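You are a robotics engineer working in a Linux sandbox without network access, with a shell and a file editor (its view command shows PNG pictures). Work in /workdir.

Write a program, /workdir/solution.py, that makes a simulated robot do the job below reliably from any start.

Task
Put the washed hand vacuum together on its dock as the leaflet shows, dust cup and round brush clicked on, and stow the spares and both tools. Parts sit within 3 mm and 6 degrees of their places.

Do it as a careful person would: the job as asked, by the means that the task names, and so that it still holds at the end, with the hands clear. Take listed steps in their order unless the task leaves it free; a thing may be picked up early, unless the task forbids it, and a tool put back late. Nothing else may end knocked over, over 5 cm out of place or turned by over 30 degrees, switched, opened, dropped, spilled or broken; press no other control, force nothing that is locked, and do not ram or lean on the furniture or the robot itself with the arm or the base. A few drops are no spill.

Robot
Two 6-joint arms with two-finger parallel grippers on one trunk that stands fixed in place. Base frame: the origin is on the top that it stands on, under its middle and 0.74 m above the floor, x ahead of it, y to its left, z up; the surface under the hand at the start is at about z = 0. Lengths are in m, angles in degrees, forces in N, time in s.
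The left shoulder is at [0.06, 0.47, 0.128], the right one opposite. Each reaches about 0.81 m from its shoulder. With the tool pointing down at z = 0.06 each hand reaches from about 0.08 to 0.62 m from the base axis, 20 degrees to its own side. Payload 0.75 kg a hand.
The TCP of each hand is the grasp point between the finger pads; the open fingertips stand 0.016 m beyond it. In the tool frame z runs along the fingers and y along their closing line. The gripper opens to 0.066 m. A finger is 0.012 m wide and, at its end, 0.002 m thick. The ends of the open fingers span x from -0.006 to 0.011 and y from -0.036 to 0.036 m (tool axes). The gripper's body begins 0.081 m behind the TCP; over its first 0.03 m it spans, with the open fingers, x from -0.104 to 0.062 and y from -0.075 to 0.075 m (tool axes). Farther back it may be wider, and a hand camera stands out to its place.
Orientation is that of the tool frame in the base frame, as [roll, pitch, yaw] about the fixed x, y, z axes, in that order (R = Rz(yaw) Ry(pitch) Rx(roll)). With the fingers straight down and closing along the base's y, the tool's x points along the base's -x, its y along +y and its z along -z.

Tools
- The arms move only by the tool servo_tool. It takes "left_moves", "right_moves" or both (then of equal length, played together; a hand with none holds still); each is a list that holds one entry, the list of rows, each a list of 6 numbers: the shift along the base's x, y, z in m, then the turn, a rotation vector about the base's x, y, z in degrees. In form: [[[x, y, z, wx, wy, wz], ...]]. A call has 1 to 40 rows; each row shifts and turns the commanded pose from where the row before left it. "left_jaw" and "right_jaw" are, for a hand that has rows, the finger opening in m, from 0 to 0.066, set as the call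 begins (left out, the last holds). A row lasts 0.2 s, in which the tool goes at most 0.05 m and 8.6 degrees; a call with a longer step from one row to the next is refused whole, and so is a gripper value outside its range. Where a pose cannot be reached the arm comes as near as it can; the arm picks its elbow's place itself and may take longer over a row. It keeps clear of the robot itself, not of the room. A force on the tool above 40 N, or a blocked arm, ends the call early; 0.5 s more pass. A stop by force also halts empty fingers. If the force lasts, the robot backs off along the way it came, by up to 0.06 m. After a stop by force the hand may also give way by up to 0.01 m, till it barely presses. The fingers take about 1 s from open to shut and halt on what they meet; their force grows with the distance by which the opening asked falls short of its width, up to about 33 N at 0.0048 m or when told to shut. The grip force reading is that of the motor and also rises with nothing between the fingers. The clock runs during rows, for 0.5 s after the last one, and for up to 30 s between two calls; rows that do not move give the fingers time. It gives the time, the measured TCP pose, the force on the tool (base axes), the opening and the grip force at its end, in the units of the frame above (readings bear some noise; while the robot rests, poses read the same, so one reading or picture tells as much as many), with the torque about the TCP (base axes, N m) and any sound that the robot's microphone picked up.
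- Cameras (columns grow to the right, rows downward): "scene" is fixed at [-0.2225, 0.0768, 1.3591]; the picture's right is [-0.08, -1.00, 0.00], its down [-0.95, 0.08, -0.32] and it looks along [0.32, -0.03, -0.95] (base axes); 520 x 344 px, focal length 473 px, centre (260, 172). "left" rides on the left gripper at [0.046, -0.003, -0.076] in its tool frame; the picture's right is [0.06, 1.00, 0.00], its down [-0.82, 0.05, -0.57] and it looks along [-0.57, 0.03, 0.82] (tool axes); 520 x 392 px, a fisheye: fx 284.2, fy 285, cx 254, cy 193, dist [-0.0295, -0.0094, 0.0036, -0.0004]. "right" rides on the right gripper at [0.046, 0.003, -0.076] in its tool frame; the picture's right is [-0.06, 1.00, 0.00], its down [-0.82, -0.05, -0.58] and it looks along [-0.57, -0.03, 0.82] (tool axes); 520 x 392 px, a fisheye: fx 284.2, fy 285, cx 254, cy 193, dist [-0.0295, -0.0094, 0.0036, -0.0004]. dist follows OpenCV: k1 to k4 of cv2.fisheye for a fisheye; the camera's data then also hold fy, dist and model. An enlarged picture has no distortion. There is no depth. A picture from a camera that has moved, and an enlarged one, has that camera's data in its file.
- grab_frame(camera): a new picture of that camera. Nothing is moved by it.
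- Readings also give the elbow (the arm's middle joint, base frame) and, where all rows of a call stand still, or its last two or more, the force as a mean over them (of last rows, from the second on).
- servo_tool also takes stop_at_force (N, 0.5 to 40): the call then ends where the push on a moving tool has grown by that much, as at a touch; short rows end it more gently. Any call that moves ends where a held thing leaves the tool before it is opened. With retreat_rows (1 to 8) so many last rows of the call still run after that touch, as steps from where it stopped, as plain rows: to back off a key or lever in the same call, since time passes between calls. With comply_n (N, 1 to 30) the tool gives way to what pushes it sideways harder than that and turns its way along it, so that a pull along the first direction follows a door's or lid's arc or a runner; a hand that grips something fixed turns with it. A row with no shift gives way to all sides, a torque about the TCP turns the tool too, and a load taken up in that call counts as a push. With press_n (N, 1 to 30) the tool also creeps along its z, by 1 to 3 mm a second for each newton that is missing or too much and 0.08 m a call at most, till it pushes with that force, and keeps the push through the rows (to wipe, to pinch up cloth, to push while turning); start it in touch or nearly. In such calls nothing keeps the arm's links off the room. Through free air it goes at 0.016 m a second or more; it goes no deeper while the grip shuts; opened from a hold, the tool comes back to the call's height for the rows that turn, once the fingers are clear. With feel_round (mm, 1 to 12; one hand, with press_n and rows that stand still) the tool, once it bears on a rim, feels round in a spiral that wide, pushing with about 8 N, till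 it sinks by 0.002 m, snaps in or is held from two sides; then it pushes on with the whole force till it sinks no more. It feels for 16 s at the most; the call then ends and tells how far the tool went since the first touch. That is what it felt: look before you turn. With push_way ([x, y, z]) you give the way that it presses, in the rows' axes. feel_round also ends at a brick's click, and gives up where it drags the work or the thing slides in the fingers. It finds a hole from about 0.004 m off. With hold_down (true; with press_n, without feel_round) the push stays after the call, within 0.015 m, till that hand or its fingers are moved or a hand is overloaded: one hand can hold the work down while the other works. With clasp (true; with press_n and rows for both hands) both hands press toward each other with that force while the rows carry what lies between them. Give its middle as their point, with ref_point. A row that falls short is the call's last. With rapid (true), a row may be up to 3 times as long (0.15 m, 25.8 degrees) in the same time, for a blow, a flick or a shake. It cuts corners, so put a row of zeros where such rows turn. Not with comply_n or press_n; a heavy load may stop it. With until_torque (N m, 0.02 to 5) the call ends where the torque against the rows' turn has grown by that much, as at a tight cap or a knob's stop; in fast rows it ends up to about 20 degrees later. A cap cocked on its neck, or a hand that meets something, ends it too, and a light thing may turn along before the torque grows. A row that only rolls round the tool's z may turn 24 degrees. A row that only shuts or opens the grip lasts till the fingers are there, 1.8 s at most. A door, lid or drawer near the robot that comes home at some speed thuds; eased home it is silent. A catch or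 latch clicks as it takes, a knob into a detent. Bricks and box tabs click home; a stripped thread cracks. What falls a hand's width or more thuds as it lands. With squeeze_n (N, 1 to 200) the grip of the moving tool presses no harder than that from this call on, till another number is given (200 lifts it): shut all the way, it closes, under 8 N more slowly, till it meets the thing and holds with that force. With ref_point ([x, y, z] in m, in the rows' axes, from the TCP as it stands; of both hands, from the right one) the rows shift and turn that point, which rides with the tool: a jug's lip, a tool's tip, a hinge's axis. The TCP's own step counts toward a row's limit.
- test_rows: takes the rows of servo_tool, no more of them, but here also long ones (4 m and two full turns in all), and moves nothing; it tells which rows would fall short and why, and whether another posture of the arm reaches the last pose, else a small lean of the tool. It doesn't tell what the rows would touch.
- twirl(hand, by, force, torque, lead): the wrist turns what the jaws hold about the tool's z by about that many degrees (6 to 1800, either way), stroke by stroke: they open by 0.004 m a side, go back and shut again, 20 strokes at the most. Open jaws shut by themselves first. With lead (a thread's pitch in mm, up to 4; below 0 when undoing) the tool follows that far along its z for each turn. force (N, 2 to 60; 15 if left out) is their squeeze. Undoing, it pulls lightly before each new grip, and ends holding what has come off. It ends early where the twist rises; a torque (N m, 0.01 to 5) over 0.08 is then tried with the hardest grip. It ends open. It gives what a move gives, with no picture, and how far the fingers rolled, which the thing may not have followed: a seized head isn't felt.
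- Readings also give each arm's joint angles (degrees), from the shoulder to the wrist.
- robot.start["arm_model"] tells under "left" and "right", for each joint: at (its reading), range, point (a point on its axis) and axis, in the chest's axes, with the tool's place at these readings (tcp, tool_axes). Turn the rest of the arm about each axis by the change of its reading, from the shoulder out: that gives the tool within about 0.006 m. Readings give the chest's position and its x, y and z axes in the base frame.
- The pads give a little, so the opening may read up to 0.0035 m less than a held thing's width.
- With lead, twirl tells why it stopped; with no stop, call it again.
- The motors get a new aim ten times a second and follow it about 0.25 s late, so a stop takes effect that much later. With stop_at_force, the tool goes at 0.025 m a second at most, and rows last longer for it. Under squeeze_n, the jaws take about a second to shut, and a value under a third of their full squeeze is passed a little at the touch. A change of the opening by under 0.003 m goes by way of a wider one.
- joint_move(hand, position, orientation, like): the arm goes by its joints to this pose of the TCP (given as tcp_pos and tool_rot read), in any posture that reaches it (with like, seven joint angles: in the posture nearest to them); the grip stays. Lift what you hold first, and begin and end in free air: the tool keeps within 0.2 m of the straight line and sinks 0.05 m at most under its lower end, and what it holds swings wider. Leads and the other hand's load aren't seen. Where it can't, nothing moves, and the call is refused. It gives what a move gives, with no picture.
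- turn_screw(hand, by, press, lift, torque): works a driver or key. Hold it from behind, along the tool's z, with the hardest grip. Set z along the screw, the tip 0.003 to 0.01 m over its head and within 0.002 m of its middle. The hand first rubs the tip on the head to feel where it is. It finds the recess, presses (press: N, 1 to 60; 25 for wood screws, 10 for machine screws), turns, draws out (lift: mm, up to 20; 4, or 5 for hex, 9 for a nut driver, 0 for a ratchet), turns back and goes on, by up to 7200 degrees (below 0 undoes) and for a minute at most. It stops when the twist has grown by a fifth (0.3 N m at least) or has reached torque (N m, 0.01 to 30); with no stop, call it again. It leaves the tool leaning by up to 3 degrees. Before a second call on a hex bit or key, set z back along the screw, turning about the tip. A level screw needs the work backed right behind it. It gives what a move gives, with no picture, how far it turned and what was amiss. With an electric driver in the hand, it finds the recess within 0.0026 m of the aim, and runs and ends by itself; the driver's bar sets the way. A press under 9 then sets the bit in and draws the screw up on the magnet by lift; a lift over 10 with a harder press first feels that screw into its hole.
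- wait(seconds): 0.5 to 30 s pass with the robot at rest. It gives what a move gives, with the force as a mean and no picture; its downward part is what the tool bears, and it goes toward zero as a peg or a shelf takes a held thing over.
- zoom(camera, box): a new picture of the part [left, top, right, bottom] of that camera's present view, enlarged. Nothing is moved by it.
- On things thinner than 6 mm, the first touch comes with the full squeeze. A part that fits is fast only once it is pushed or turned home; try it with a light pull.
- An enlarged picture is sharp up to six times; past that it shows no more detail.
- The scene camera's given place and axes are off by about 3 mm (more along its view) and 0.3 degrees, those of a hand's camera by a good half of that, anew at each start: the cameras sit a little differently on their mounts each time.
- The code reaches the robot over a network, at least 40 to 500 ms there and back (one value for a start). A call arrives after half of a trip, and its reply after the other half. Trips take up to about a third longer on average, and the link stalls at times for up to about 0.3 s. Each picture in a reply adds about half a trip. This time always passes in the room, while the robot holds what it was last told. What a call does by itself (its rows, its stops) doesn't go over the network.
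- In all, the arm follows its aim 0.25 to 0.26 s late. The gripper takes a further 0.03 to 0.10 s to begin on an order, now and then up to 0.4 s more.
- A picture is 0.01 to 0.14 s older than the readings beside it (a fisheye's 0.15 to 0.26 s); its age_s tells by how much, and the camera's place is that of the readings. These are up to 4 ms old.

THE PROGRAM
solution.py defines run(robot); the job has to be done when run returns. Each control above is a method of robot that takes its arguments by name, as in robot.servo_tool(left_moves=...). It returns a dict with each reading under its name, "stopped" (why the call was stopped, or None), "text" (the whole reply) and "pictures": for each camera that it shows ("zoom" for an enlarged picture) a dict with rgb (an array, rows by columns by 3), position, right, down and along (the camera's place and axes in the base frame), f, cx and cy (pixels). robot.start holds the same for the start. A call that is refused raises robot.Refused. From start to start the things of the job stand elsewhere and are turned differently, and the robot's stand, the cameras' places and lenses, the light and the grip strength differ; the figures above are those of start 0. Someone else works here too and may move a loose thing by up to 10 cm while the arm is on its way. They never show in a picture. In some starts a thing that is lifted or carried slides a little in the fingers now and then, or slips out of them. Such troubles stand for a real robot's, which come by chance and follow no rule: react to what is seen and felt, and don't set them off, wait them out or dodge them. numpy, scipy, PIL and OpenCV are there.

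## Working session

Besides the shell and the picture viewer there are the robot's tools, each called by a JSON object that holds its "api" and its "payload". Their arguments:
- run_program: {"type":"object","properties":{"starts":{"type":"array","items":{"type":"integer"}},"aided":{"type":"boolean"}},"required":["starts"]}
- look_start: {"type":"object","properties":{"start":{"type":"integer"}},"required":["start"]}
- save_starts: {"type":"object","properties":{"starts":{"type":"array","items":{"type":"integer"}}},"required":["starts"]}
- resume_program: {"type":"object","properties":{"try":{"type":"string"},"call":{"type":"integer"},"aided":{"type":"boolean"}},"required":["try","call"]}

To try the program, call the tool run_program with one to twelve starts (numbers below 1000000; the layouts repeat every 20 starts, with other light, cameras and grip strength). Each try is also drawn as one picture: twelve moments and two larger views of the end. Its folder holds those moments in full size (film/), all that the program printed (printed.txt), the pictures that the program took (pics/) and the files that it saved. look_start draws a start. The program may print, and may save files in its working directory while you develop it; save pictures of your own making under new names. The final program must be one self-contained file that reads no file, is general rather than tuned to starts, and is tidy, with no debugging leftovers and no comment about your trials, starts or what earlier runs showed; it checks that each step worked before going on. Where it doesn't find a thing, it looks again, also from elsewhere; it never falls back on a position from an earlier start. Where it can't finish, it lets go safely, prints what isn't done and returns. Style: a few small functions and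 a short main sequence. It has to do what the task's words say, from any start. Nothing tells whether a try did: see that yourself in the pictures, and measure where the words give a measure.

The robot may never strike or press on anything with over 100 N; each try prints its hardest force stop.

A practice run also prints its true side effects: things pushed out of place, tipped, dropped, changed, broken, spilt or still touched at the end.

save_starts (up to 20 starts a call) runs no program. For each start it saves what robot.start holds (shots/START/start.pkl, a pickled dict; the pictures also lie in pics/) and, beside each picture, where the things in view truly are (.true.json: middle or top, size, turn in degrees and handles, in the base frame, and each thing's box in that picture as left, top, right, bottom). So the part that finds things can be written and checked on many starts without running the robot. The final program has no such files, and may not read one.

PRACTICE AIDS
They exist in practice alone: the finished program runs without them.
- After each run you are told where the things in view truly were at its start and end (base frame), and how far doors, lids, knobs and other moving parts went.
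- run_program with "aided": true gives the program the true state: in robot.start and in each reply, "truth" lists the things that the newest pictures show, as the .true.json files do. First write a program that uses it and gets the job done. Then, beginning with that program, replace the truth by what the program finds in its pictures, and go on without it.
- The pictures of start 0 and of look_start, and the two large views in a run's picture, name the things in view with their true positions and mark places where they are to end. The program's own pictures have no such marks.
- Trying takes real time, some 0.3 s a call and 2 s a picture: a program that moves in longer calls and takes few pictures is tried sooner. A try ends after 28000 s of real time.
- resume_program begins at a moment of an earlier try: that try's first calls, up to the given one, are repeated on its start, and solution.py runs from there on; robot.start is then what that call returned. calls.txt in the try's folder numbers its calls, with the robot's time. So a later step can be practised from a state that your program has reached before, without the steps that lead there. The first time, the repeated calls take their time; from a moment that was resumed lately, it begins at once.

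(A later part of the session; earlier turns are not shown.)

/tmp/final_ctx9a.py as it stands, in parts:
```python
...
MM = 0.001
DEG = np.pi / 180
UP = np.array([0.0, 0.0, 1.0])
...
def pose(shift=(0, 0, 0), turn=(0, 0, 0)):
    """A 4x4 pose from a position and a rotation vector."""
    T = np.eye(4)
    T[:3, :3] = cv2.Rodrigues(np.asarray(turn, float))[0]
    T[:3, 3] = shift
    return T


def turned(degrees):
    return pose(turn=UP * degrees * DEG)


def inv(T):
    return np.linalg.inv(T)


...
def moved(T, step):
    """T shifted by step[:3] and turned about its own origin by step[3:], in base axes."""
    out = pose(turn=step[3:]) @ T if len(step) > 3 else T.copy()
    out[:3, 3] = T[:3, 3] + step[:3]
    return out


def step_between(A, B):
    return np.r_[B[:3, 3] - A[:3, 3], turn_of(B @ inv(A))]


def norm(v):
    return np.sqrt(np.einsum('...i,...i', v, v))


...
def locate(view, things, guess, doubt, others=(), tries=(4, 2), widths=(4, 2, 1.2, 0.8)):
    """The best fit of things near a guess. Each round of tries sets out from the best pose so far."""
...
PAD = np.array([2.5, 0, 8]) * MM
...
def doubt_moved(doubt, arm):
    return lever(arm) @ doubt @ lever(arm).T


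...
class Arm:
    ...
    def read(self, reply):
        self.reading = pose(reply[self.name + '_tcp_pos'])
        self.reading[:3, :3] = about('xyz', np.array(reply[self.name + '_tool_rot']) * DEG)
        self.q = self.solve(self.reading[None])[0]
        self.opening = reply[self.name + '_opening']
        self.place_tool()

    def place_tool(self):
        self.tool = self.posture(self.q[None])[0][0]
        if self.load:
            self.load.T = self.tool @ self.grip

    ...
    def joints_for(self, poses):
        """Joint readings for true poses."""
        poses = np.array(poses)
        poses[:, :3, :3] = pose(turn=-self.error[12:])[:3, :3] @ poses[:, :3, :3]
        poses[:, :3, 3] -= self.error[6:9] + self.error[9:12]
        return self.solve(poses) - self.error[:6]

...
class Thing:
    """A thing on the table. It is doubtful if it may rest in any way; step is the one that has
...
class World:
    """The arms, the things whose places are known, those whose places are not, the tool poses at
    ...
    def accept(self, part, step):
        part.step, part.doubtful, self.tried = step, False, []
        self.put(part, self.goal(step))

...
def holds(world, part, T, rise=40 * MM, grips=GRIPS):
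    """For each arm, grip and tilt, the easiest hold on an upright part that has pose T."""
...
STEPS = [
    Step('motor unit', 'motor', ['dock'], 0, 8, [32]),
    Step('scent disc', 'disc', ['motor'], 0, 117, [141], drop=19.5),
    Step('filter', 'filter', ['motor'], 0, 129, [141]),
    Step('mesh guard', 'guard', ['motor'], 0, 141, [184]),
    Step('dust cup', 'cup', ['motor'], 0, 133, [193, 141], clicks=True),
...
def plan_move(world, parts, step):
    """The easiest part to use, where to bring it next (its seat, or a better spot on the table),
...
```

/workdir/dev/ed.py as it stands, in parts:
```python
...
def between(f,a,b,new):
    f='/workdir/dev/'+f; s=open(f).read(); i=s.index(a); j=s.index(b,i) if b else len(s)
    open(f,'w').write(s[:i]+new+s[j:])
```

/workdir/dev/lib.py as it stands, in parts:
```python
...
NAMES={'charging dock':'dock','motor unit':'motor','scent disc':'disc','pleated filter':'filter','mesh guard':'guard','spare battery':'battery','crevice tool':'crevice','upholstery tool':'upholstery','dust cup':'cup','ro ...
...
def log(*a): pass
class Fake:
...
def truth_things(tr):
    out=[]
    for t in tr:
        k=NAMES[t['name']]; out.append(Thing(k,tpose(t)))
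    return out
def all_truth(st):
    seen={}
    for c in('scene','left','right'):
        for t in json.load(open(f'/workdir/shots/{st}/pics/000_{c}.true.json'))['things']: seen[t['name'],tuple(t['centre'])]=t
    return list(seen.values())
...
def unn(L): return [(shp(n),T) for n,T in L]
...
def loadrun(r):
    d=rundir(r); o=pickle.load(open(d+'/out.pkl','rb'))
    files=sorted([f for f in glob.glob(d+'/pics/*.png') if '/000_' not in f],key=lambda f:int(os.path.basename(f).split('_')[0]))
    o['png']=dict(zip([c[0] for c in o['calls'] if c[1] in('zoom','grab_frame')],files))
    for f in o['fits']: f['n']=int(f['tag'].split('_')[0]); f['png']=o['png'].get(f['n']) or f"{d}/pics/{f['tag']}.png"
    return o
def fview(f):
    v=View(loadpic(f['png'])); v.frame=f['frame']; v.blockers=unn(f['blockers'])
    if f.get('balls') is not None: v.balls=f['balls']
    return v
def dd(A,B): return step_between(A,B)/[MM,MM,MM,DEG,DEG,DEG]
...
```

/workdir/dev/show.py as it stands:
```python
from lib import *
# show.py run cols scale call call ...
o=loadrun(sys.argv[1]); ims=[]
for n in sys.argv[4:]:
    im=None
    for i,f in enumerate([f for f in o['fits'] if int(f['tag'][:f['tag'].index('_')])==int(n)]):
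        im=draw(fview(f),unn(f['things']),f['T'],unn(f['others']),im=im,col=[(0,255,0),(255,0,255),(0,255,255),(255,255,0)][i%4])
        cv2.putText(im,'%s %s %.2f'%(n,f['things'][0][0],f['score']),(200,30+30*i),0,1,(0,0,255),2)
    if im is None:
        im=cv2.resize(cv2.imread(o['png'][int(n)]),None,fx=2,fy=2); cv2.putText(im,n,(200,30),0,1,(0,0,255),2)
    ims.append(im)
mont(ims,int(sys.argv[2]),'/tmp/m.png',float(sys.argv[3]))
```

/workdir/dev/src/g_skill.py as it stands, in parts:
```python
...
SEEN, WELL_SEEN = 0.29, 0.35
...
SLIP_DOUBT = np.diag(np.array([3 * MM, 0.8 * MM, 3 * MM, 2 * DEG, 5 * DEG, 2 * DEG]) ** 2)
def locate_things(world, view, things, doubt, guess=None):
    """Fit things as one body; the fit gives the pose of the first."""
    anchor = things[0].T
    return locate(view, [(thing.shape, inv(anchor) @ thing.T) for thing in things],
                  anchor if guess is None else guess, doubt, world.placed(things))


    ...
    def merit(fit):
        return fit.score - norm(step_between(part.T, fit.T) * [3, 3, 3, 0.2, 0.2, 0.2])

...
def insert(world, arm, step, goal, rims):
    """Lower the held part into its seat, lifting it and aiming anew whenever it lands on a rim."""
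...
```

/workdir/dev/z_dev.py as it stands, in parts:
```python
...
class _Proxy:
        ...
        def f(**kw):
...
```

View /tmp/m.png

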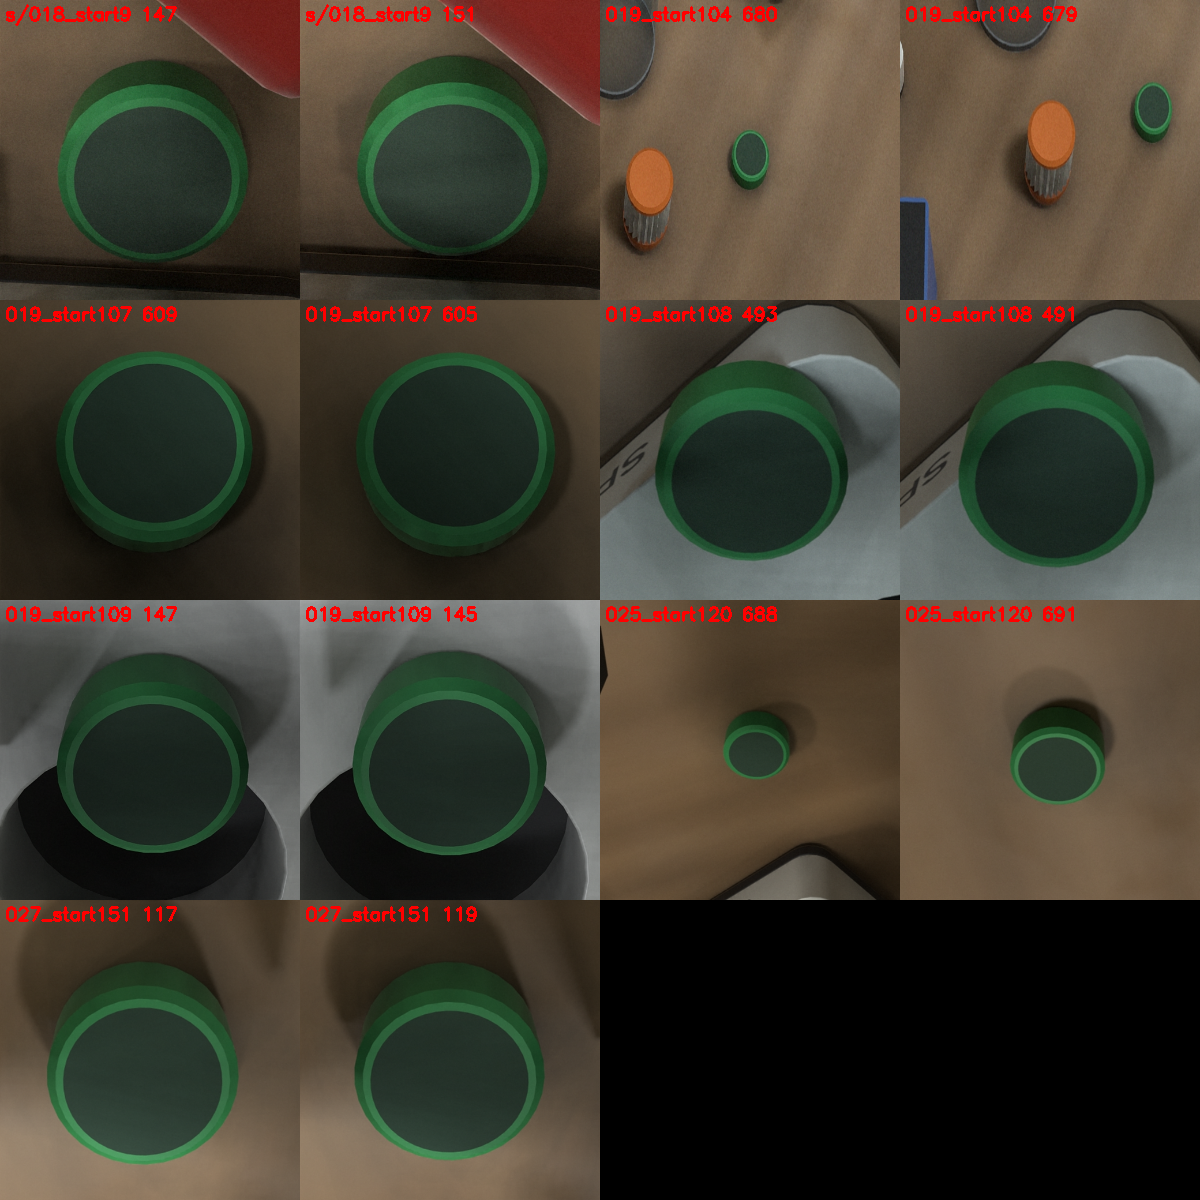

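```bash
cd /workdir/dev; python3 show.py 41:174 2 0.7 461 467 482 483; cat /workdir/runs/0{26,27,39}_*/log.txt | grep -E 'lifted.*filter' | sed -E 's/  +/ /g; s/\[ /[/g' | awk '{print $4,$5,$9}' | sort | tr '\n' ';'
```

```text
26.20 [-0.23 0.08;26.20 [-0.83 -0.24;26.20 [-1.17 -0.2;26.20 [-2.08 -0.22;26.20 [0.15 0.26;26.30 [-0.07 -0.2;26.30 [-0.28 -0.2;26.30 [0.18 0.19;26.40 [-0.38 0.09;26.40 [-0.4 0.01;26.40 [-0.49 0.04;26.40 [-0.77 -0.1;26.40 [-1.52 -0.22;26.40 [-1.79 -0.15;26.40 [-2.08 -0.29;26.40 [-2.15 -0.39;26.40 [0.24 0.21;26.40 [0.55 0.18;26.40 [0.94 0.15;26.40 [1.11 0.1;26.40 [1.64 0.28;26.50 [-0.38 0.06;26.50 [-0.39 0.04;26.50 [-0.6 -0.15;26.50 [-0.9 -0.16;26.50 [-0.95 -0.1;26.50 [-0.96 0.07;26.50 [-1.37 0.07;26.50 [-1.46 -0.08;26.50 [-1.75 -0.31;26.50 [-6.82 -8.45;26.50 [0.03 -0.;26.50 [0.09 0.53;26.50 [0.1 -0.11;26.50 [0.15 0.03;26.50 [0.22 0.1;26.50 [0.77 -0.14;26.50 [0.84 0.21;26.50 [0.87 0.09;26.50 [1.1 0.49;26.50 [1.65 0.24;26.50 [2.75 0.68;26.60 [-0.02 0.03;26.60 [-0.16 -0.08;26.60 [-0.3 -0.04;26.60 [-0.52 -0.23;26.60 [-0.65 -0.24;26.60 [-0.73 -0.97;26.60 [-0.74 0.04;26.60 [-0.83 -0.1;26.60 [-0.97 0.12;26.60 [-1.15 -0.32;26.60 [-1.82 -0.19;26.60 [-2.41 -0.42;26.60 [-3.02 -0.18;26.60 [0. -0.;26.60 [0.08 -0.02;26.60 [0.16 0.01;26.60 [0.18 0.04;26.60 [0.32 0.13;26.60 [0.36 0.28;26.60 [1.89 0.16;26.70 [-0.11 0.19;26.70 [-0.18 -0.05;26.70 [-0.19 -0.03;26.70 [-0.32 0.12;26.70 [-0.4 0.19;26.70 [0.04 -0.19;26.70 [0.22 0.06;26.70 [0.39 -0.13;26.70 [1.39 -0.01;26.80 [-0.24 -0.06;26.80 [-0.74 -0.3;26.90 [-0.24 0.08;26.90 [-2.19 -0.44;26.90 [0.25 0.01;26.90 [0.95 0.34;27.00 [-0.42 -0.72;
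```

View /tmp/m.png

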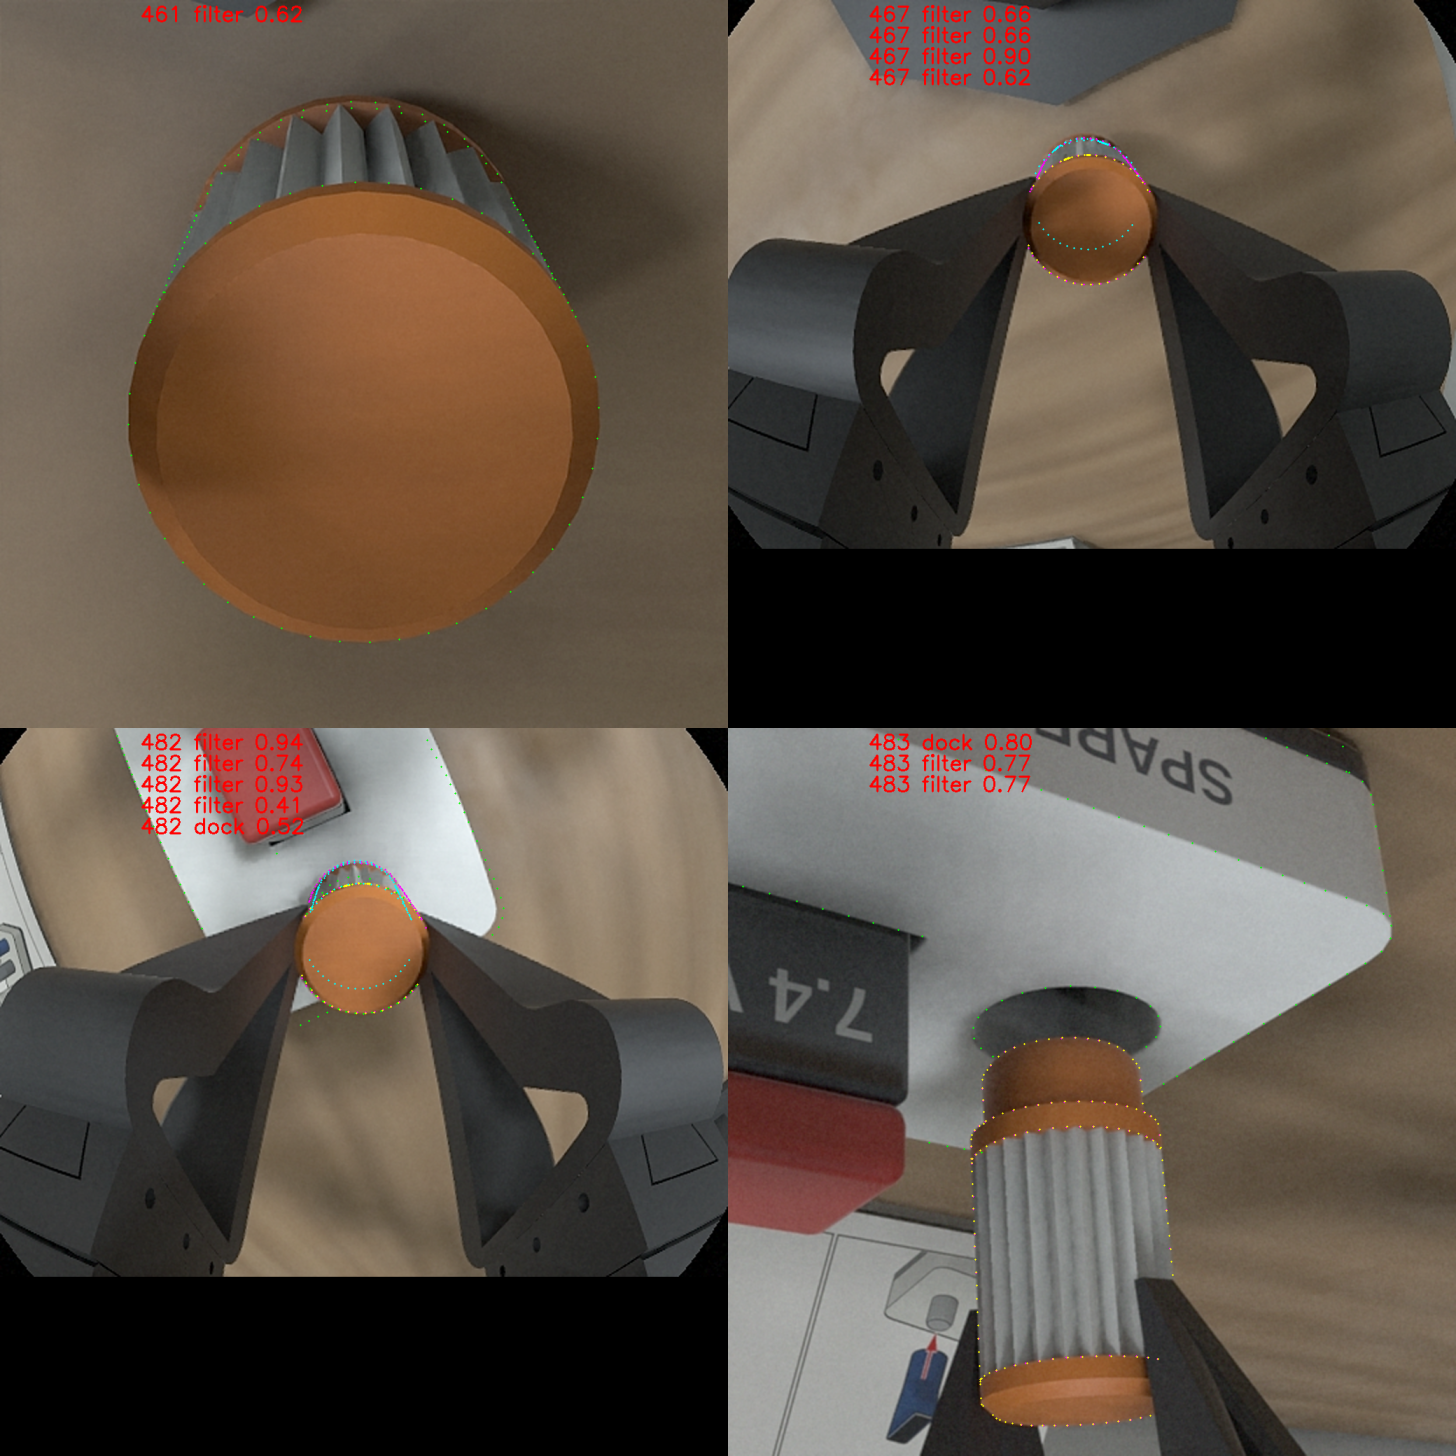

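```bash
cd /workdir/dev; cat > t_grip.py <<'E'
from lib import *
from itertools import groupby
np.set_printoptions(precision=0,suppress=True,linewidth=200)
N=0
for run in sys.argv[1:]:
  for d in sorted(glob.glob('/workdir/runs/%03d_*'%int(run))):
    o=pickle.load(open(d+'/out.pkl','rb')); grips={int(l.split()[0]) for l in open(d+'/log.txt') if '  grip ' in l}
    for tag,F in groupby(o['fits'],lambda f:f['tag']):
        if int(tag.split('_')[0]) not in grips: continue
        F=list(F); F=[f for f in F if f['things'][0][0]==F[0]['things'][0][0] and np.array_equal(f['doubt'],F[0]['doubt'])]; N+=1
        pen=[norm(step_between(F[0]['guess'],f['T'])*[3,3,3,.2,.2,.2]) for f in F]
        old=np.argmax([f['score']-p for f,p in zip(F,pen)])
        c0=max(F[0]['count'],1)
        new=np.argmax([(f['score']-0.2)*min(1,f['count']/c0)-p for f,p in zip(F,pen)])
        ch=lambda i: dd(F[0]['guess'],F[i]['T'])
        differ=abs(dd(F[old]['T'],F[new]['T'])).max()>1.5
        if differ or abs(ch(old)).max()>4:
            print('*' if differ else ' ',d[-12:],tag[:3],F[0]['things'][0][0],'first %.2f/%d'%(F[0]['score'],F[0]['count']),'old %d %.2f/%d'%(old,F[old]['score'],F[old]['count']),ch(old),*(['new %d %.2f/%d'%(new,F[new]['score'],F[new]['count']),ch(new)] if differ else []))
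print(N)
E
timeout 500 python3 t_grip.py 21 25 26 27 39 41
```

```text
* /021_start42 445 filter first 0.58/111 old 2 0.57/93 [ 1. -0. -0. -0. -1. -0.] new 1 0.59/112 [-5.  5.  3.  4.  3. -0.]
* /021_start48 593 filter first 0.80/44 old 2 0.81/40 [ 3. -3. -1. -2. -2. -0.] new 0 0.80/44 [ 1.  0. -0.  0. -1.  0.]
* /021_start53 498 filter first 0.55/115 old 2 0.56/97 [ 2. -2. -1. -1. -2. -0.] new 1 0.55/115 [-4.  3.  2.  2.  3.  2.]
  /021_start54 033 motor first 0.58/313 old 0 0.58/313 [ 2. -5. -1. -3. -1.  0.]
* /021_start57 276 guard first 0.59/94 old 2 0.63/53 [ -1.  -2. -13.  -3.   1.  -0.] new 1 0.60/95 [-1. -1.  0. -1.  1. -0.]
  /021_start57 429 battery first 0.81/129 old 0 0.81/129 [-1. -0. -5. -0. -0.  0.]
  /021_start57 596 crevice first 0.61/140 old 0 0.61/140 [-1. -0. -4.  0.  0.  1.]
  025_start112 232 guard first 0.43/93 old 2 0.57/88 [ -1.   2. -17.   2.  -1.   0.]
  025_start113 935 guard first 0.65/126 old 0 0.65/126 [-1.  0. -5. -0.  1. -0.]
* 025_start114 397 battery first 0.67/93 old 2 0.68/89 [ 1. -2. -2. -2. -1.  1.] new 0 0.67/93 [ 0. -0. -0. -0. -1.  1.]
* 025_start114 400 battery first 0.63/94 old 2 0.73/87 [  2.   2. -11.  -2.   1.  -0.] new 3 0.71/111 [  3.   4. -12.   1.  -1.  -1.]
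  025_start116 613 filter first 0.80/141 old 2 0.81/142 [-1.  1. -1.  1. -4.  0.]
  025_start116 653 filter first 0.16/130 old 4 0.65/114 [ -2. -10. -31. -38.  -2.   1.]
  025_start119 393 guard first 0.43/79 old 0 0.43/79 [ 6.  0.  7.  1. -7. -0.]
  025_start120 374 guard first 0.49/77 old 0 0.49/77 [ 3. -2. -5. -1. -0.  1.]
  025_start120 376 guard first 0.48/77 old 1 0.54/76 [ 2. -4.  6. -1. -2. -0.]
  025_start120 528 crevice first 0.46/111 old 0 0.46/111 [ -4.  -4.  -2.   1. -10.  -1.]
  025_start120 530 crevice first 0.66/102 old 0 0.66/102 [ 1. -4.  2. -6. -6. -2.]
* 026_start141 499 filter first 0.52/105 old 2 0.53/97 [ 2. -2. -1. -1. -2. -0.] new 0 0.52/105 [-2.  2.  1.  1.  1.  0.]
* 026_start141 512 filter first 0.76/50 old 2 0.76/46 [ 0.  1.  0.  1. -0.  0.] new 0 0.76/50 [-2.  1.  1.  1.  1. -0.]
* 026_start142 217 guard first 0.56/111 old 2 0.59/86 [-1.  1.  0.  1.  1.  0.] new 0 0.56/111 [-3.  2.  1.  2.  3.  0.]
  026_start145 524 crevice first 0.61/133 old 0 0.61/133 [-1.  1. -4.  0.  0.  0.]
* 026_start146 502 filter first 0.74/45 old 2 0.80/39 [ 4. -3. -2. -2. -3. -0.] new 0 0.74/45 [-1.  0.  0.  0.  1.  0.]
  026_start148 183 motor first 0.74/296 old 1 0.74/298 [ 1.  4. -0.  3. -1. -0.]
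  026_start154 499 filter first 0.93/82 old 0 0.93/82 [ 3.  8. -1.  8. -4. -1.]
* 027_start121 528 filter first 0.77/45 old 2 0.79/43 [ 1. -4. -1. -2. -0.  0.] new 0 0.77/45 [ 0. -2. -0. -1.  0. -0.]
  027_start151 640 upholstery first 0.88/206 old 2 0.88/206 [-1.  2. -1.  4. -0.  1.]
  027_start152 391 battery first 0.81/123 old 0 0.81/123 [ 0. -0. -4. -0. -0. -0.]
  027_start153 544 crevice first 0.55/131 old 0 0.55/131 [-0. -0. -4.  0. -0. -0.]
  027_start156 035 motor first 0.59/323 old 2 0.59/323 [-0.  1. -6.  1.  0.  1.]
  027_start156 264 guard first 0.74/135 old 2 0.75/135 [-2. -1. -9. -2.  3.  0.]
  027_start159 490 battery first 0.80/124 old 1 0.80/124 [ 0. -0. -6. -1.  0. -0.]
  027_start159 610 crevice first 0.42/151 old 2 0.58/126 [-5.  2. -5.  3.  3. -3.]
  027_start159 616 crevice first 0.53/134 old 0 0.53/134 [-1. -6.  6. -4.  1.  3.]
  /027_start54 027 motor first 0.38/308 old 3 0.64/308 [ -3.   2. -18.  -0.   0.   0.]
  /027_start54 486 filter first 0.92/79 old 0 0.92/79 [ 3. -8. -1. -8. -2. -0.]
* 039_start161 571 filter first 0.79/45 old 2 0.83/41 [ 0. -1. -1. -1.  0.  1.] new 1 0.79/47 [-2. -0.  0. -0.  2.  1.]
  039_start165 422 battery first 0.76/123 old 3 0.77/123 [-0. -4. -8. -3.  0.  0.]
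  041_start174 467 filter first 0.66/99 old 2 0.90/85 [ 9. -4. -1. -5. -8. -1.]
* 041_start175 513 filter first 0.79/43 old 2 0.81/42 [ 2. -3. -1. -1. -0. -0.] new 1 0.79/43 [-0. -0. -0.  1.  0.  0.]
  041_start175 583 crevice first 0.65/134 old 2 0.65/134 [-0.  0. -7.  0.  0.  0.]
2449
```

```bash
cd /workdir/dev; cat > _q.py <<'E'
import glob,re,numpy as np
np.set_printoptions(precision=1,suppress=True,linewidth=200)
R={}
for d in sorted(glob.glob('/workdir/runs/0*')):
    if d.split('/')[-1][:3] not in('021','026','027','039','041'): continue
    L=open(d+'/log.txt').read().splitlines(); kind=None; seen=set()
    ends={l.split()[0] for l in L if ' END ' in l}
    for l in L:
        w=l.split()
        if len(w)<4: continue
        if w[2]=='=====': kind=w[3]
        if w[2]=='watch' and w[0] not in ends and w[0] not in seen and float(w[3])>0.29:
            seen.add(w[0]); a=[np.array(x.split(),float) for x in re.findall(r'\[([^]]*)\]',l)]
            dep=a[0][:3]@a[2]; R.setdefault(kind,[]).append((dep,np.linalg.norm(a[0][:3]-dep*a[2]),np.linalg.norm(a[0][3:5]),float(w[3]),d[-12:]+':'+w[0]))
for k,v in R.items():
    A=np.array([x[:4] for x in v])
    print(k,len(v),'depth',np.percentile(A[:,0],[0,5,50,95,100]),'across',np.percentile(A[:,1],[50,95,100]),'lean',np.percentile(A[:,2],[50,95,100]))
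    print('    ',[(x[4][-16:].replace('_start',':'),round(x[0]),round(x[3],2)) for x in v if abs(x[0])>5 and '54:' not in x[4] and '174:' not in x[4]])
E
python3 _q.py
```

```text
motor 176 depth [-14.3  -1.5  -0.5   1.    2.5] across [ 0.5  1.9 15.1] lean [0.4 0.9 1.4]
     [('026:148:39', -14, 0.37), ('026:148:44', -6, 0.48)]
disc 163 depth [-0.5 -0.2  1.1  1.9  2.5] across [1.  1.6 2. ] lean [0.6 1.2 1.7]
     []
filter 398 depth [-11.5  -8.5   0.6   2.    2.7] across [0.7 3.1 5. ] lean [0.6 2.5 8.2]
     []
guard 149 depth [-0.1  0.4  0.9  1.6  2.8] across [0.6 1.2 2.6] lean [0.3 0.7 1.6]
     []
cup 167 depth [-3.7 -2.8  0.5  3.1  5.7] across [0.7 1.9 3.1] lean [0.9 2.5 3.4]
     [('/021:57:321', 6, 0.51), ('026:140:257', 5, 0.48)]
brush 98 depth [0.1 0.2 1.1 2.1 4.6] across [0.8 2.3 3. ] lean [0.5 0.9 1.2]
     []
battery 166 depth [-0.7  0.1  1.8  2.8  3.6] across [1.1 2.3 3.5] lean [1.4 2.1 2.4]
     []
crevice 150 depth [0.1 0.2 1.  2.  2.4] across [0.8 1.5 1.8] lean [0.3 0.7 1.2]
     []
upholstery 147 depth [-1.5 -0.9 -0.3  0.3  1.2] across [0.3 0.7 3.4] lean [0.3 0.8 1.3]
     []
```

```bash
cd /workdir/dev; cat > t_grip.py <<'E'
from lib import *
from itertools import groupby
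np.set_printoptions(precision=0,suppress=True,linewidth=200)
S={}
for run in sys.argv[1:]:
  for d in sorted(glob.glob('/workdir/runs/%03d_*'%int(run))):
    o=loadrun(os.path.basename(d)); grips={int(l.split()[0]) for l in open(d+'/log.txt') if '  grip ' in l}
    for tag,F in groupby(o['fits'],lambda f:f['tag']):
        if int(tag.split('_')[0]) not in grips: continue
        F=list(F); F=[f for f in F if f['things'][0][0]==F[0]['things'][0][0] and np.array_equal(f['doubt'],F[0]['doubt'])]
        pen=[norm(step_between(F[0]['guess'],f['T'])*[3,3,3,.2,.2,.2]) for f in F]
        old=F[np.argmax([f['score']-p for f,p in zip(F,pen)])]; f=F[0]
        g=locate(fview(f),unn(f['things']),f['guess'],f['doubt']/9,unn(f['others']))
        S.setdefault(f['things'][0][0],[]).append(g.score)
        if abs(dd(old['T'],g.T)).max()>2.5:
            print(d[-12:],tag[:3],f['things'][0][0],'old %.2f/%d'%(old['score'],old['count']),dd(f['guess'],old['T']),'tight %.2f/%d'%(g.score,g.count),dd(f['guess'],g.T),flush=True)
for k,v in S.items(): print(k,np.percentile(v,[0,5,25,50,95])*100)
E
export OPENBLAS_NUM_THREADS=1; (timeout 560 python3 t_grip.py 21 26 41 > /tmp/g1.txt 2>&1 &) ; timeout 560 python3 t_grip.py 25 27 39 > /tmp/g2.txt 2>&1; cat /tmp/g1.txt /tmp/g2.txt
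```

```text
/021_start42 442 filter old 0.63/70 [ 4. -3. -2. -2. -3.  1.] tight 0.56/74 [-1. -0.  0. -0.  0. -0.]
/021_start48 593 filter old 0.81/40 [ 3. -3. -1. -2. -2. -0.] tight 0.77/43 [ 1.  0. -0. -0. -0.  0.]
/021_start56 518 filter old 0.58/95 [ 2. -2. -1. -2. -1. -1.] tight 0.54/94 [-0.  1.  0.  1.  0.  0.]
/021_start57 276 guard old 0.63/53 [ -1.  -2. -13.  -3.   1.  -0.] tight 0.59/93 [-1. -1.  0. -1.  1.  0.]
026_start141 499 filter old 0.53/97 [ 2. -2. -1. -1. -2. -0.] tight 0.53/100 [-2.  1.  1.  1.  1.  0.]
026_start146 502 filter old 0.80/39 [ 4. -3. -2. -2. -3. -0.] tight 0.74/45 [-0.  0.  0.  0.  0.  0.]
026_start148 298 disc old 0.80/60 [ 3. -0. -1. -0. -1.  0.] tight 0.16/62 [ 0.  0.  0.  0. -0.  0.]
026_start150 537 filter old 0.59/95 [ 2. -1. -1. -1. -2.  0.] tight 0.59/94 [-0. -0. -0. -0.  0. -0.]
026_start154 499 filter old 0.93/82 [ 3.  8. -1.  8. -4. -1.] tight 0.59/97 [-0.  1. -0.  1.  0. -0.]
041_start174 467 filter old 0.90/85 [ 9. -4. -1. -5. -8. -1.] tight 0.49/101 [ 2.  0.  0. -0. -2. -0.]
041_start175 583 crevice old 0.65/134 [-0.  0. -7.  0.  0.  0.] tight 0.33/157 [-0.  2. -1.  1.  0.  0.]
motor [56. 58. 61. 63. 72.]
disc [16. 62. 71. 75. 84.]
filter [33. 56. 67. 73. 88.]
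guard [21. 59. 64. 68. 79.]
cup [32. 38. 41. 44. 50.]
brush [51. 70. 74. 76. 82.]
battery [34. 74. 77. 80. 85.]
crevice [33. 41. 56. 61. 75.]
upholstery [78. 80. 85. 87. 90.]
025_start112 232 guard old 0.57/88 [ -1.   2. -17.   2.  -1.   0.] tight 0.39/93 [-1.  0. -0. -0. -0. -1.]
025_start113 935 guard old 0.65/126 [-1.  0. -5. -0.  1. -0.] tight 0.37/128 [-0. -0. -1. -2. -1.  0.]
025_start114 299 motor old 0.75/221 [ 1.  2.  0.  0. -0.  1.] tight 0.64/231 [-1.  2. -3.  0.  1.  0.]
025_start114 400 battery old 0.73/87 [  2.   2. -11.  -2.   1.  -0.] tight 0.50/93 [ 3.  2. -0.  2. -3. -0.]
025_start116 613 filter old 0.81/142 [-1.  1. -1.  1. -4.  0.] tight 0.79/142 [-1.  1. -1. -1.  0.  0.]
025_start116 653 filter old 0.65/114 [ -2. -10. -31. -38.  -2.   1.] tight 0.10/129 [ 0. -2.  1.  1.  0. -0.]
025_start117 662 upholstery old 0.57/90 [ 2.  3. -1.  2. -0. -0.] tight 0.20/88 [-1.  1. -0. -0. -0.  0.]
025_start117 664 upholstery old 0.67/181 [ 3. -1.  0.  3. -1. -0.] tight 0.53/86 [ 2. -1. -1.  0. -0. -0.]
025_start119 289 filter old 0.80/142 [ 0. -1. -4. -1.  2.  0.] tight 0.47/137 [ 3. -0. -3.  1. -3.  0.]
025_start119 393 guard old 0.43/79 [ 6.  0.  7.  1. -7. -0.] tight 0.19/83 [-0. -0.  0.  0. -0. -0.]
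025_start120 192 brush old 0.68/144 [-3. -2.  1. -1. -4. -2.] tight 0.41/134 [-3.  1. -0. -0. -2.  1.]
025_start120 374 guard old 0.49/77 [ 3. -2. -5. -1. -0.  1.] tight 0.39/78 [-0.  0.  0. -1.  0.  1.]
025_start120 376 guard old 0.54/76 [ 2. -4.  6. -1. -2. -0.] tight 0.38/78 [ 0. -1. -0. -0. -0.  0.]
025_start120 528 crevice old 0.46/111 [ -4.  -4.  -2.   1. -10.  -1.] tight 0.08/91 [ 0. -0. -0. -0. -0. -0.]
025_start120 530 crevice old 0.66/102 [ 1. -4.  2. -6. -6. -2.] tight 0.28/103 [-1. -3.  1. -2.  1. -0.]
025_start120 805 cup old 0.49/66 [ 1. -2.  2.  1. -1. -1.] tight 0.27/69 [ 1. -3. -2. -0.  0. -1.]
027_start153 544 crevice old 0.55/131 [-0. -0. -4.  0. -0. -0.] tight 0.31/136 [-1. -5. -1. -3.  0. -0.]
027_start156 035 motor old 0.59/323 [-0.  1. -6.  1.  0.  1.] tight 0.35/329 [-1.  1.  0.  1.  1. -0.]
027_start156 264 guard old 0.75/135 [-2. -1. -9. -2.  3.  0.] tight 0.27/127 [-2. -0.  0. -0.  2.  0.]
027_start156 717 crevice old 0.42/134 [1. 0. 1. 0. 1. 3.] tight 0.30/156 [ 1.  0.  0.  0. -0.  0.]
027_start158 518 filter old 0.89/41 [ 3. -1. -2. -1. -2. -0.] tight 0.84/43 [ 0. -0. -1. -0.  0.  0.]
027_start159 490 battery old 0.80/124 [ 0. -0. -6. -1.  0. -0.] tight 0.53/122 [ 0.  0.  1.  1. -0. -0.]
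027_start159 610 crevice old 0.58/126 [-5.  2. -5.  3.  3. -3.] tight 0.23/135 [-1. -2.  0. -1.  1.  0.]
027_start159 616 crevice old 0.53/134 [-1. -6.  6. -4.  1.  3.] tight 0.35/126 [-1. -1.  1. -1.  0. -0.]
/027_start54 027 motor old 0.64/308 [ -3.   2. -18.  -0.   0.   0.] tight 0.28/316 [-5.  3. -1.  1.  2. -0.]
/027_start54 486 filter old 0.92/79 [ 3. -8. -1. -8. -2. -0.] tight 0.67/101 [-0. -0. -0. -0.  1.  0.]
/027_start54 620 filter old 0.90/77 [-1.  0.  0.  0.  1.  3.] tight 0.82/31 [-0.  0.  0.  0. -0. -0.]
039_start164 191 guard old 0.59/118 [-2. -1.  0. -0. -0.  0.] tight 0.41/115 [ 1. -0. -1.  0. -1.  0.]
039_start165 422 battery old 0.77/123 [-0. -4. -8. -3.  0.  0.] tight 0.50/125 [-0. -2.  1. -1.  0. -0.]
battery [39. 71. 79. 80. 86.]
crevice [ 8. 38. 56. 61. 76.]
disc [21. 66. 72. 76. 88.]
guard [19. 37. 60. 67. 80.]
motor [28. 56. 60. 63. 72.]
cup [27. 37. 42. 45. 54.]
brush [28. 56. 72. 76. 83.]
filter [10. 57. 69. 74. 88.]
upholstery [20. 65. 83. 86. 91.]
```

```bash
cd /workdir/dev; cat > _q.py <<'E'
from lib import *
np.set_printoptions(precision=1,suppress=True,linewidth=200)
for st in range(20):
    w=World(Fake(st)); w.things=truth_things(all_truth(st)); w.lost=[]; o=[]
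    for a in w.arms:
        goal = pose(a.shoulder * [1, 1, 0]) @ turned(12 * np.sign(a.shoulder[1])) @ pose([0.38, 0, 0.23], [0, np.pi, 0])
        a.q=a.joints_for([goal])[0]; a.place_tool()
    for i,s in enumerate(STEPS):
        ps=[p for p in w.things if p.kind==s.kind and not p.step]
        if not ps: p=Thing(s.kind,pose()); w.things.append(p); o.append('?')
        else:
            p,stop,first,last=plan_move(w,ps,s)
            tilt=round(np.arcsin(first.pose[2,0])/DEG*-1) if first else None
            o.append('%s%s%s(%.0f)'%(s.kind[:2],tilt,'S'*(stop is not None),first.cost+last.cost if first else 99))
            if st==14 and i==7: print(np.array([h.cost for h in holds(w,p,p.T)])[:11],np.array([h.cost for h in holds(w,p,w.goal(s),54*MM)])[:11])
        w.accept(p,s)
    print(st,' '.join(o),flush=True)
E
export OPENBLAS_NUM_THREADS=1; timeout 570 python3 _q.py
```

```text
0 mo10(0) di10(1) fi10(0) gu30(2) cu20(1) br40(3) ba10S(1) fi10(1) cr40(3) up20(1)
1 mo10(0) di10(0) fi10(0) gu30(2) cu20(1) br40(1) ba20S(1) fi10(1) cr40(3) up20(1)
2 mo10(0) di0S(1) fi20(0) gu10(0) cu20(0) br50(4) ba40(3) fi10(1) cr40(3) up20(1)
3 mo20(1) di20(2) fi20(0) gu20(0) cu40(3) br40(2) ba40(3) fi20(0) cr40(3) up20(2)
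4 mo10(0) di10(0) fi20(0) gu20(1) cu30(2) br40(2) ba40(3) fi40(5) cr20S(0) up20(1)
5 mo10(0) di20(2) fi10(0) gu30(1) cu30(1) br30(1) ba10S(1) fi20(1) cr40(3) up20(1)
6 mo10(0) di10(1) fi20(0) gu20(0) cu30(2) br30(0) ba40(4) fi20(1) cr40(3) up20(1)
7 mo10(0) di10(0) fi20(0) gu20(0) cu30(1) br40(2) ba10S(1) fi20(1) cr40(3) up20(1)
8 mo20(0) di30(5) fi40(2) gu30(1) cu40(3) br40(2) ba10S(1) fi20(0) cr40(3) up20(1)
9 mo10(0) di0(0) fi10(0) gu10(1) cu20(0) br30(1) ba40(4) fi20S(1) cr40(4) up20(1)
10 mo10(0) di0(0) fi10(0) gu10(0) cu20(0) br40(2) ba40(4) fi10(1) cr20S(0) up20(0)
11 mo10(0) di0(0) fi10(0) gu30(1) cu20(1) br30(0) ba10S(1) fi20(1) cr20S(0) up20(0)
12 mo20(1) di10(0) fi20(0) gu20(0) cu20(1) br30(0) ba20S(1) fi10(1) cr40(3) up20(0)
13 mo10(0) di0(0) fi20(0) gu10S(1) cu20(1) br50(4) ba40(4) fi10(1) cr40(2) up20(0)
[ 3.2  2.1  2.2  inf 55.4 31.2 20.1 14.   inf  inf  inf] [3.8 2.5 1.7 1.  0.4 0.1 0.9 1.8 2.7 4.  5.8]
14 mo10(0) ? fi20(0) gu20(0) cu30(2) br30(1) ba20S(3) fi-10(4) cr40(3) up20(1)
15 mo20(0) di10(1) fi20(0) gu30(1) cu40(4) br30(1) ba20S(0) fi20(0) cr20S(3) up20(2)
16 mo10(0) di-20S(1) fi20(0) gu10(0) cu20(0) br20(0) ba20S(1) fi10(1) cr40(3) up20(1)
17 mo10(0) di0(0) fi20(0) gu30(0) cu10(1) br20(1) ba0S(2) fi10(1) cr40(3) up20(0)
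18 mo10(0) di10(1) fi20(0) gu20(1) cu30(2) br30(2) ba20S(1) fi10(1) cr40(4) up20(1)
19 mo20(0) di10(1) fi30(1) gu30(1) cu40(3) br30(1) ba20S(1) fi20(0) cr40(3) up20(0)
```

```bash
cd /workdir/dev; cat > /tmp/e.py <<'E'
import sys; sys.path.insert(0,'/workdir/dev')
from ed import *
between('src/g_skill.py','    def merit(fit):\n        return fit.score - norm(step_between(part.T','    log(\' grip\'','''    def merit(fit, swing):
        change = step_between(part.T, fit.T)
        return fit.score - 3 * norm(change[:3]) - (norm(change[3:]) / swing) ** 2

    part, pad, axes = arm.load, arm.tool @ pose(PAD), np.kron(np.eye(2), arm.tool[:3, :3])
    doubt = doubt_moved(axes @ SLIP_DOUBT @ axes.T, (part.T - pad)[:3, 3])
    slid = [moved(arm.tool @ arm.first_grip, -UP * slide) for slide in (0, 0.01, 0.02)]
    fits = [locate_things(world, view, [part], doubt / 9)]
    fits += [locate_things(world, view, [part], doubt, T) for T in [part.T, *slid]]
    fit = max(fits, key=lambda fit: merit(fit, 11 * DEG))
    if fit.score < WELL_SEEN:
        swung = [pad @ pose(turn=[0, swing * DEG, 0]) @ inv(pad) @ part.T for swing in (-30, -15, 15, 30)]
        fits += [locate_things(world, view, [part], doubt, T) for T in swung]
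        fit = max(fits, key=lambda fit: merit(fit, 120 * DEG))
''')
E
python3 /tmp/e.py; cat > _q.py <<'E'
from lib import *
np.set_printoptions(precision=1,suppress=True,linewidth=200)
for d in sorted(glob.glob('/workdir/runs/039_*')+glob.glob('/workdir/runs/041_start175')+glob.glob('/workdir/runs/026_start154')):
    C=pickle.load(open(d+'/out.pkl','rb'))['calls']; S=[c for c in C if c[1]=='servo_tool']
    for i,c in enumerate(S):
        if 'pop' in str(c[3].get('heard')):
            print(d[-12:]); a='left' if 'left_moves' in c[2] else 'right'; p0=np.array(S[i-2][3][a+'_tcp_pos'])
            for e in S[i-1:i+1]:
                T={NAMES[t['name']]:t for t in e[3].get('truth') or []}; D=np.array(T['dock']['centre'][:2]+[0]) if 'dock' in T else np.array(T['motor']['centre'][:2]+[0])
                print('  ',e[0],e[3].get('heard'),(np.array(e[3][a+'_tcp_pos'])-p0)/MM,e[3][a+'_wrist_force'],*['%s%s/%s'%(k[0],((T[k]['centre']-D)/MM).round().astype(int).tolist(),T[k]['tilt']) for k in ('motor','cup','brush') if k in T])
E
python3 _q.py
```

```text
026_start154
   370 None [-0.5 -0.6 -0.9] [5.5, 8.8, 5.1] m[0, -1, 75]/0 c[0, -1, 186]/0 b[-1, -1, 248]/1
   371 snap, pop [-0.4  0.3 -2.1] [-1.8, -2.9, 5.0] m[0, 0, 75]/0 c[0, 0, 186]/0 b[-1, 0, 246]/0
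039_start160
   351 None [ 0.2 -1.4  0. ] [2.9, 6.3, -3.4] m[0, -1, 75]/1 c[-1, -2, 186]/1 b[-2, -2, 247]/1
   352 pop [ 0.8 -3.8  4.5] [2.5, 5.9, -2.6] m[1, -2, 75]/2 c[1, -5, 191]/1 b[-1, -5, 251]/1
039_start161
   372 None [-1.9  1.8  0. ] [1.6, -0.5, -6.6] m[-2, 1, 75]/2 c[-5, 3, 186]/2 b[-7, 4, 247]/2
   373 pop [-4.9  1.   2.8] [3.3, -2.5, -2.0] m[-4, 0, 76]/4 c[-9, 1, 189]/2 b[-11, 3, 250]/2
039_start162
   456 None [ 1.2  2.2 -0.1] [-2.4, -4.8, -1.3] m[2, 2, 75]/3 c[4, 7, 186]/3 b[5, 10, 247]/3
   457 pop [1.6 3.9 2.7] [-2.1, -6.2, -2.7] m[2, 3, 76]/4 c[4, 10, 189]/2 b[5, 11, 250]/2
039_start163
   421 snap [ 1.6 -1.1 -1.4] [0.8, -2.0, 10.7] m[0, 0, 75]/0 c[0, -1, 186]/0 b[0, -1, 247]/0
   422 pop [ 0.6 -1.5  0. ] [-3.6, 8.0, -5.4] m[-1, 0, 75]/0 c[-1, -1, 187]/0 b[-1, -1, 248]/0
039_start165
   334 None [ 0.6 -0.6 -0.2] [5.2, -7.7, 1.7] m[1, -2, 75]/2 c[3, -5, 186]/2 b[4, -7, 247]/2
   335 pop [ 3.4 -3.3  4.3] [-4.8, 7.5, -5.1] m[3, -2, 75]/3 c[6, -7, 191]/3 b[7, -10, 252]/3
039_start166
   364 None [-0.8  1.7  0.1] [1.1, -3.0, -5.5] m[-1, 2, 76]/1 c[-2, 3, 187]/1 b[-3, 3, 248]/1
   365 pop [-0.3  3.9  1.7] [2.2, -3.8, -3.2] m[0, 2, 75]/1 c[-1, 5, 189]/2 b[-2, 5, 250]/2
039_start167
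   341 None [-1.5 -2.   0.5] [0.8, 0.5, -5.9] m[0, -2, 75]/1 c[-1, -2, 186]/1 b[-1, -3, 247]/0
   342 pop [-4.3 -2.9  2.7] [0.1, 0.3, -5.4] m[-1, -1, 75]/1 c[-3, -2, 188]/1 b[-4, -3, 249]/1
039_start170
   368 None [1.2 2.3 0.3] [-2.8, -10.0, -4.4] m[0, 2, 75]/1 c[0, 3, 186]/1 b[0, 4, 247]/1
   369 pop [0.6 4.5 2.6] [-3.4, -8.8, -3.1] m[-1, 3, 75]/2 c[-1, 6, 188]/1 b[-1, 7, 249]/1
039_start171
   387 None [ 0.5 -0.1  0. ] [-5.7, 4.3, -2.8] m[1, 0, 75]/0 c[1, -1, 186]/0 b[1, -2, 247]/1
   388 pop [3.7 0.6 2. ] [-5.2, 6.5, -2.9] m[2, 0, 75]/2 c[5, 0, 188]/1 b[5, -1, 248]/1
039_start172
   369 None [ 0.6 -2.   0.3] [-4.2, 8.4, -5.6] m[0, -2, 75]/1 c[1, -3, 186]/1 b[1, -3, 247]/1
   370 pop [ 0.8 -4.1  1.4] [0.2, 0.3, -0.7] m[0, -3, 75]/2 c[0, -6, 187]/0 b[0, -6, 248]/0
041_start175
   348 None [-0.2 -0.5 -0.2] [6.5, 10.0, 7.2] m[1, 0, 75]/0 c[1, 0, 186]/0 b[0, 0, 248]/1
   349 snap, pop [-0.3 -0.6 -1.3] [-1.3, -2.1, 4.1] m[1, 0, 75]/0 c[0, 0, 186]/0 b[0, 0, 246]/0
```

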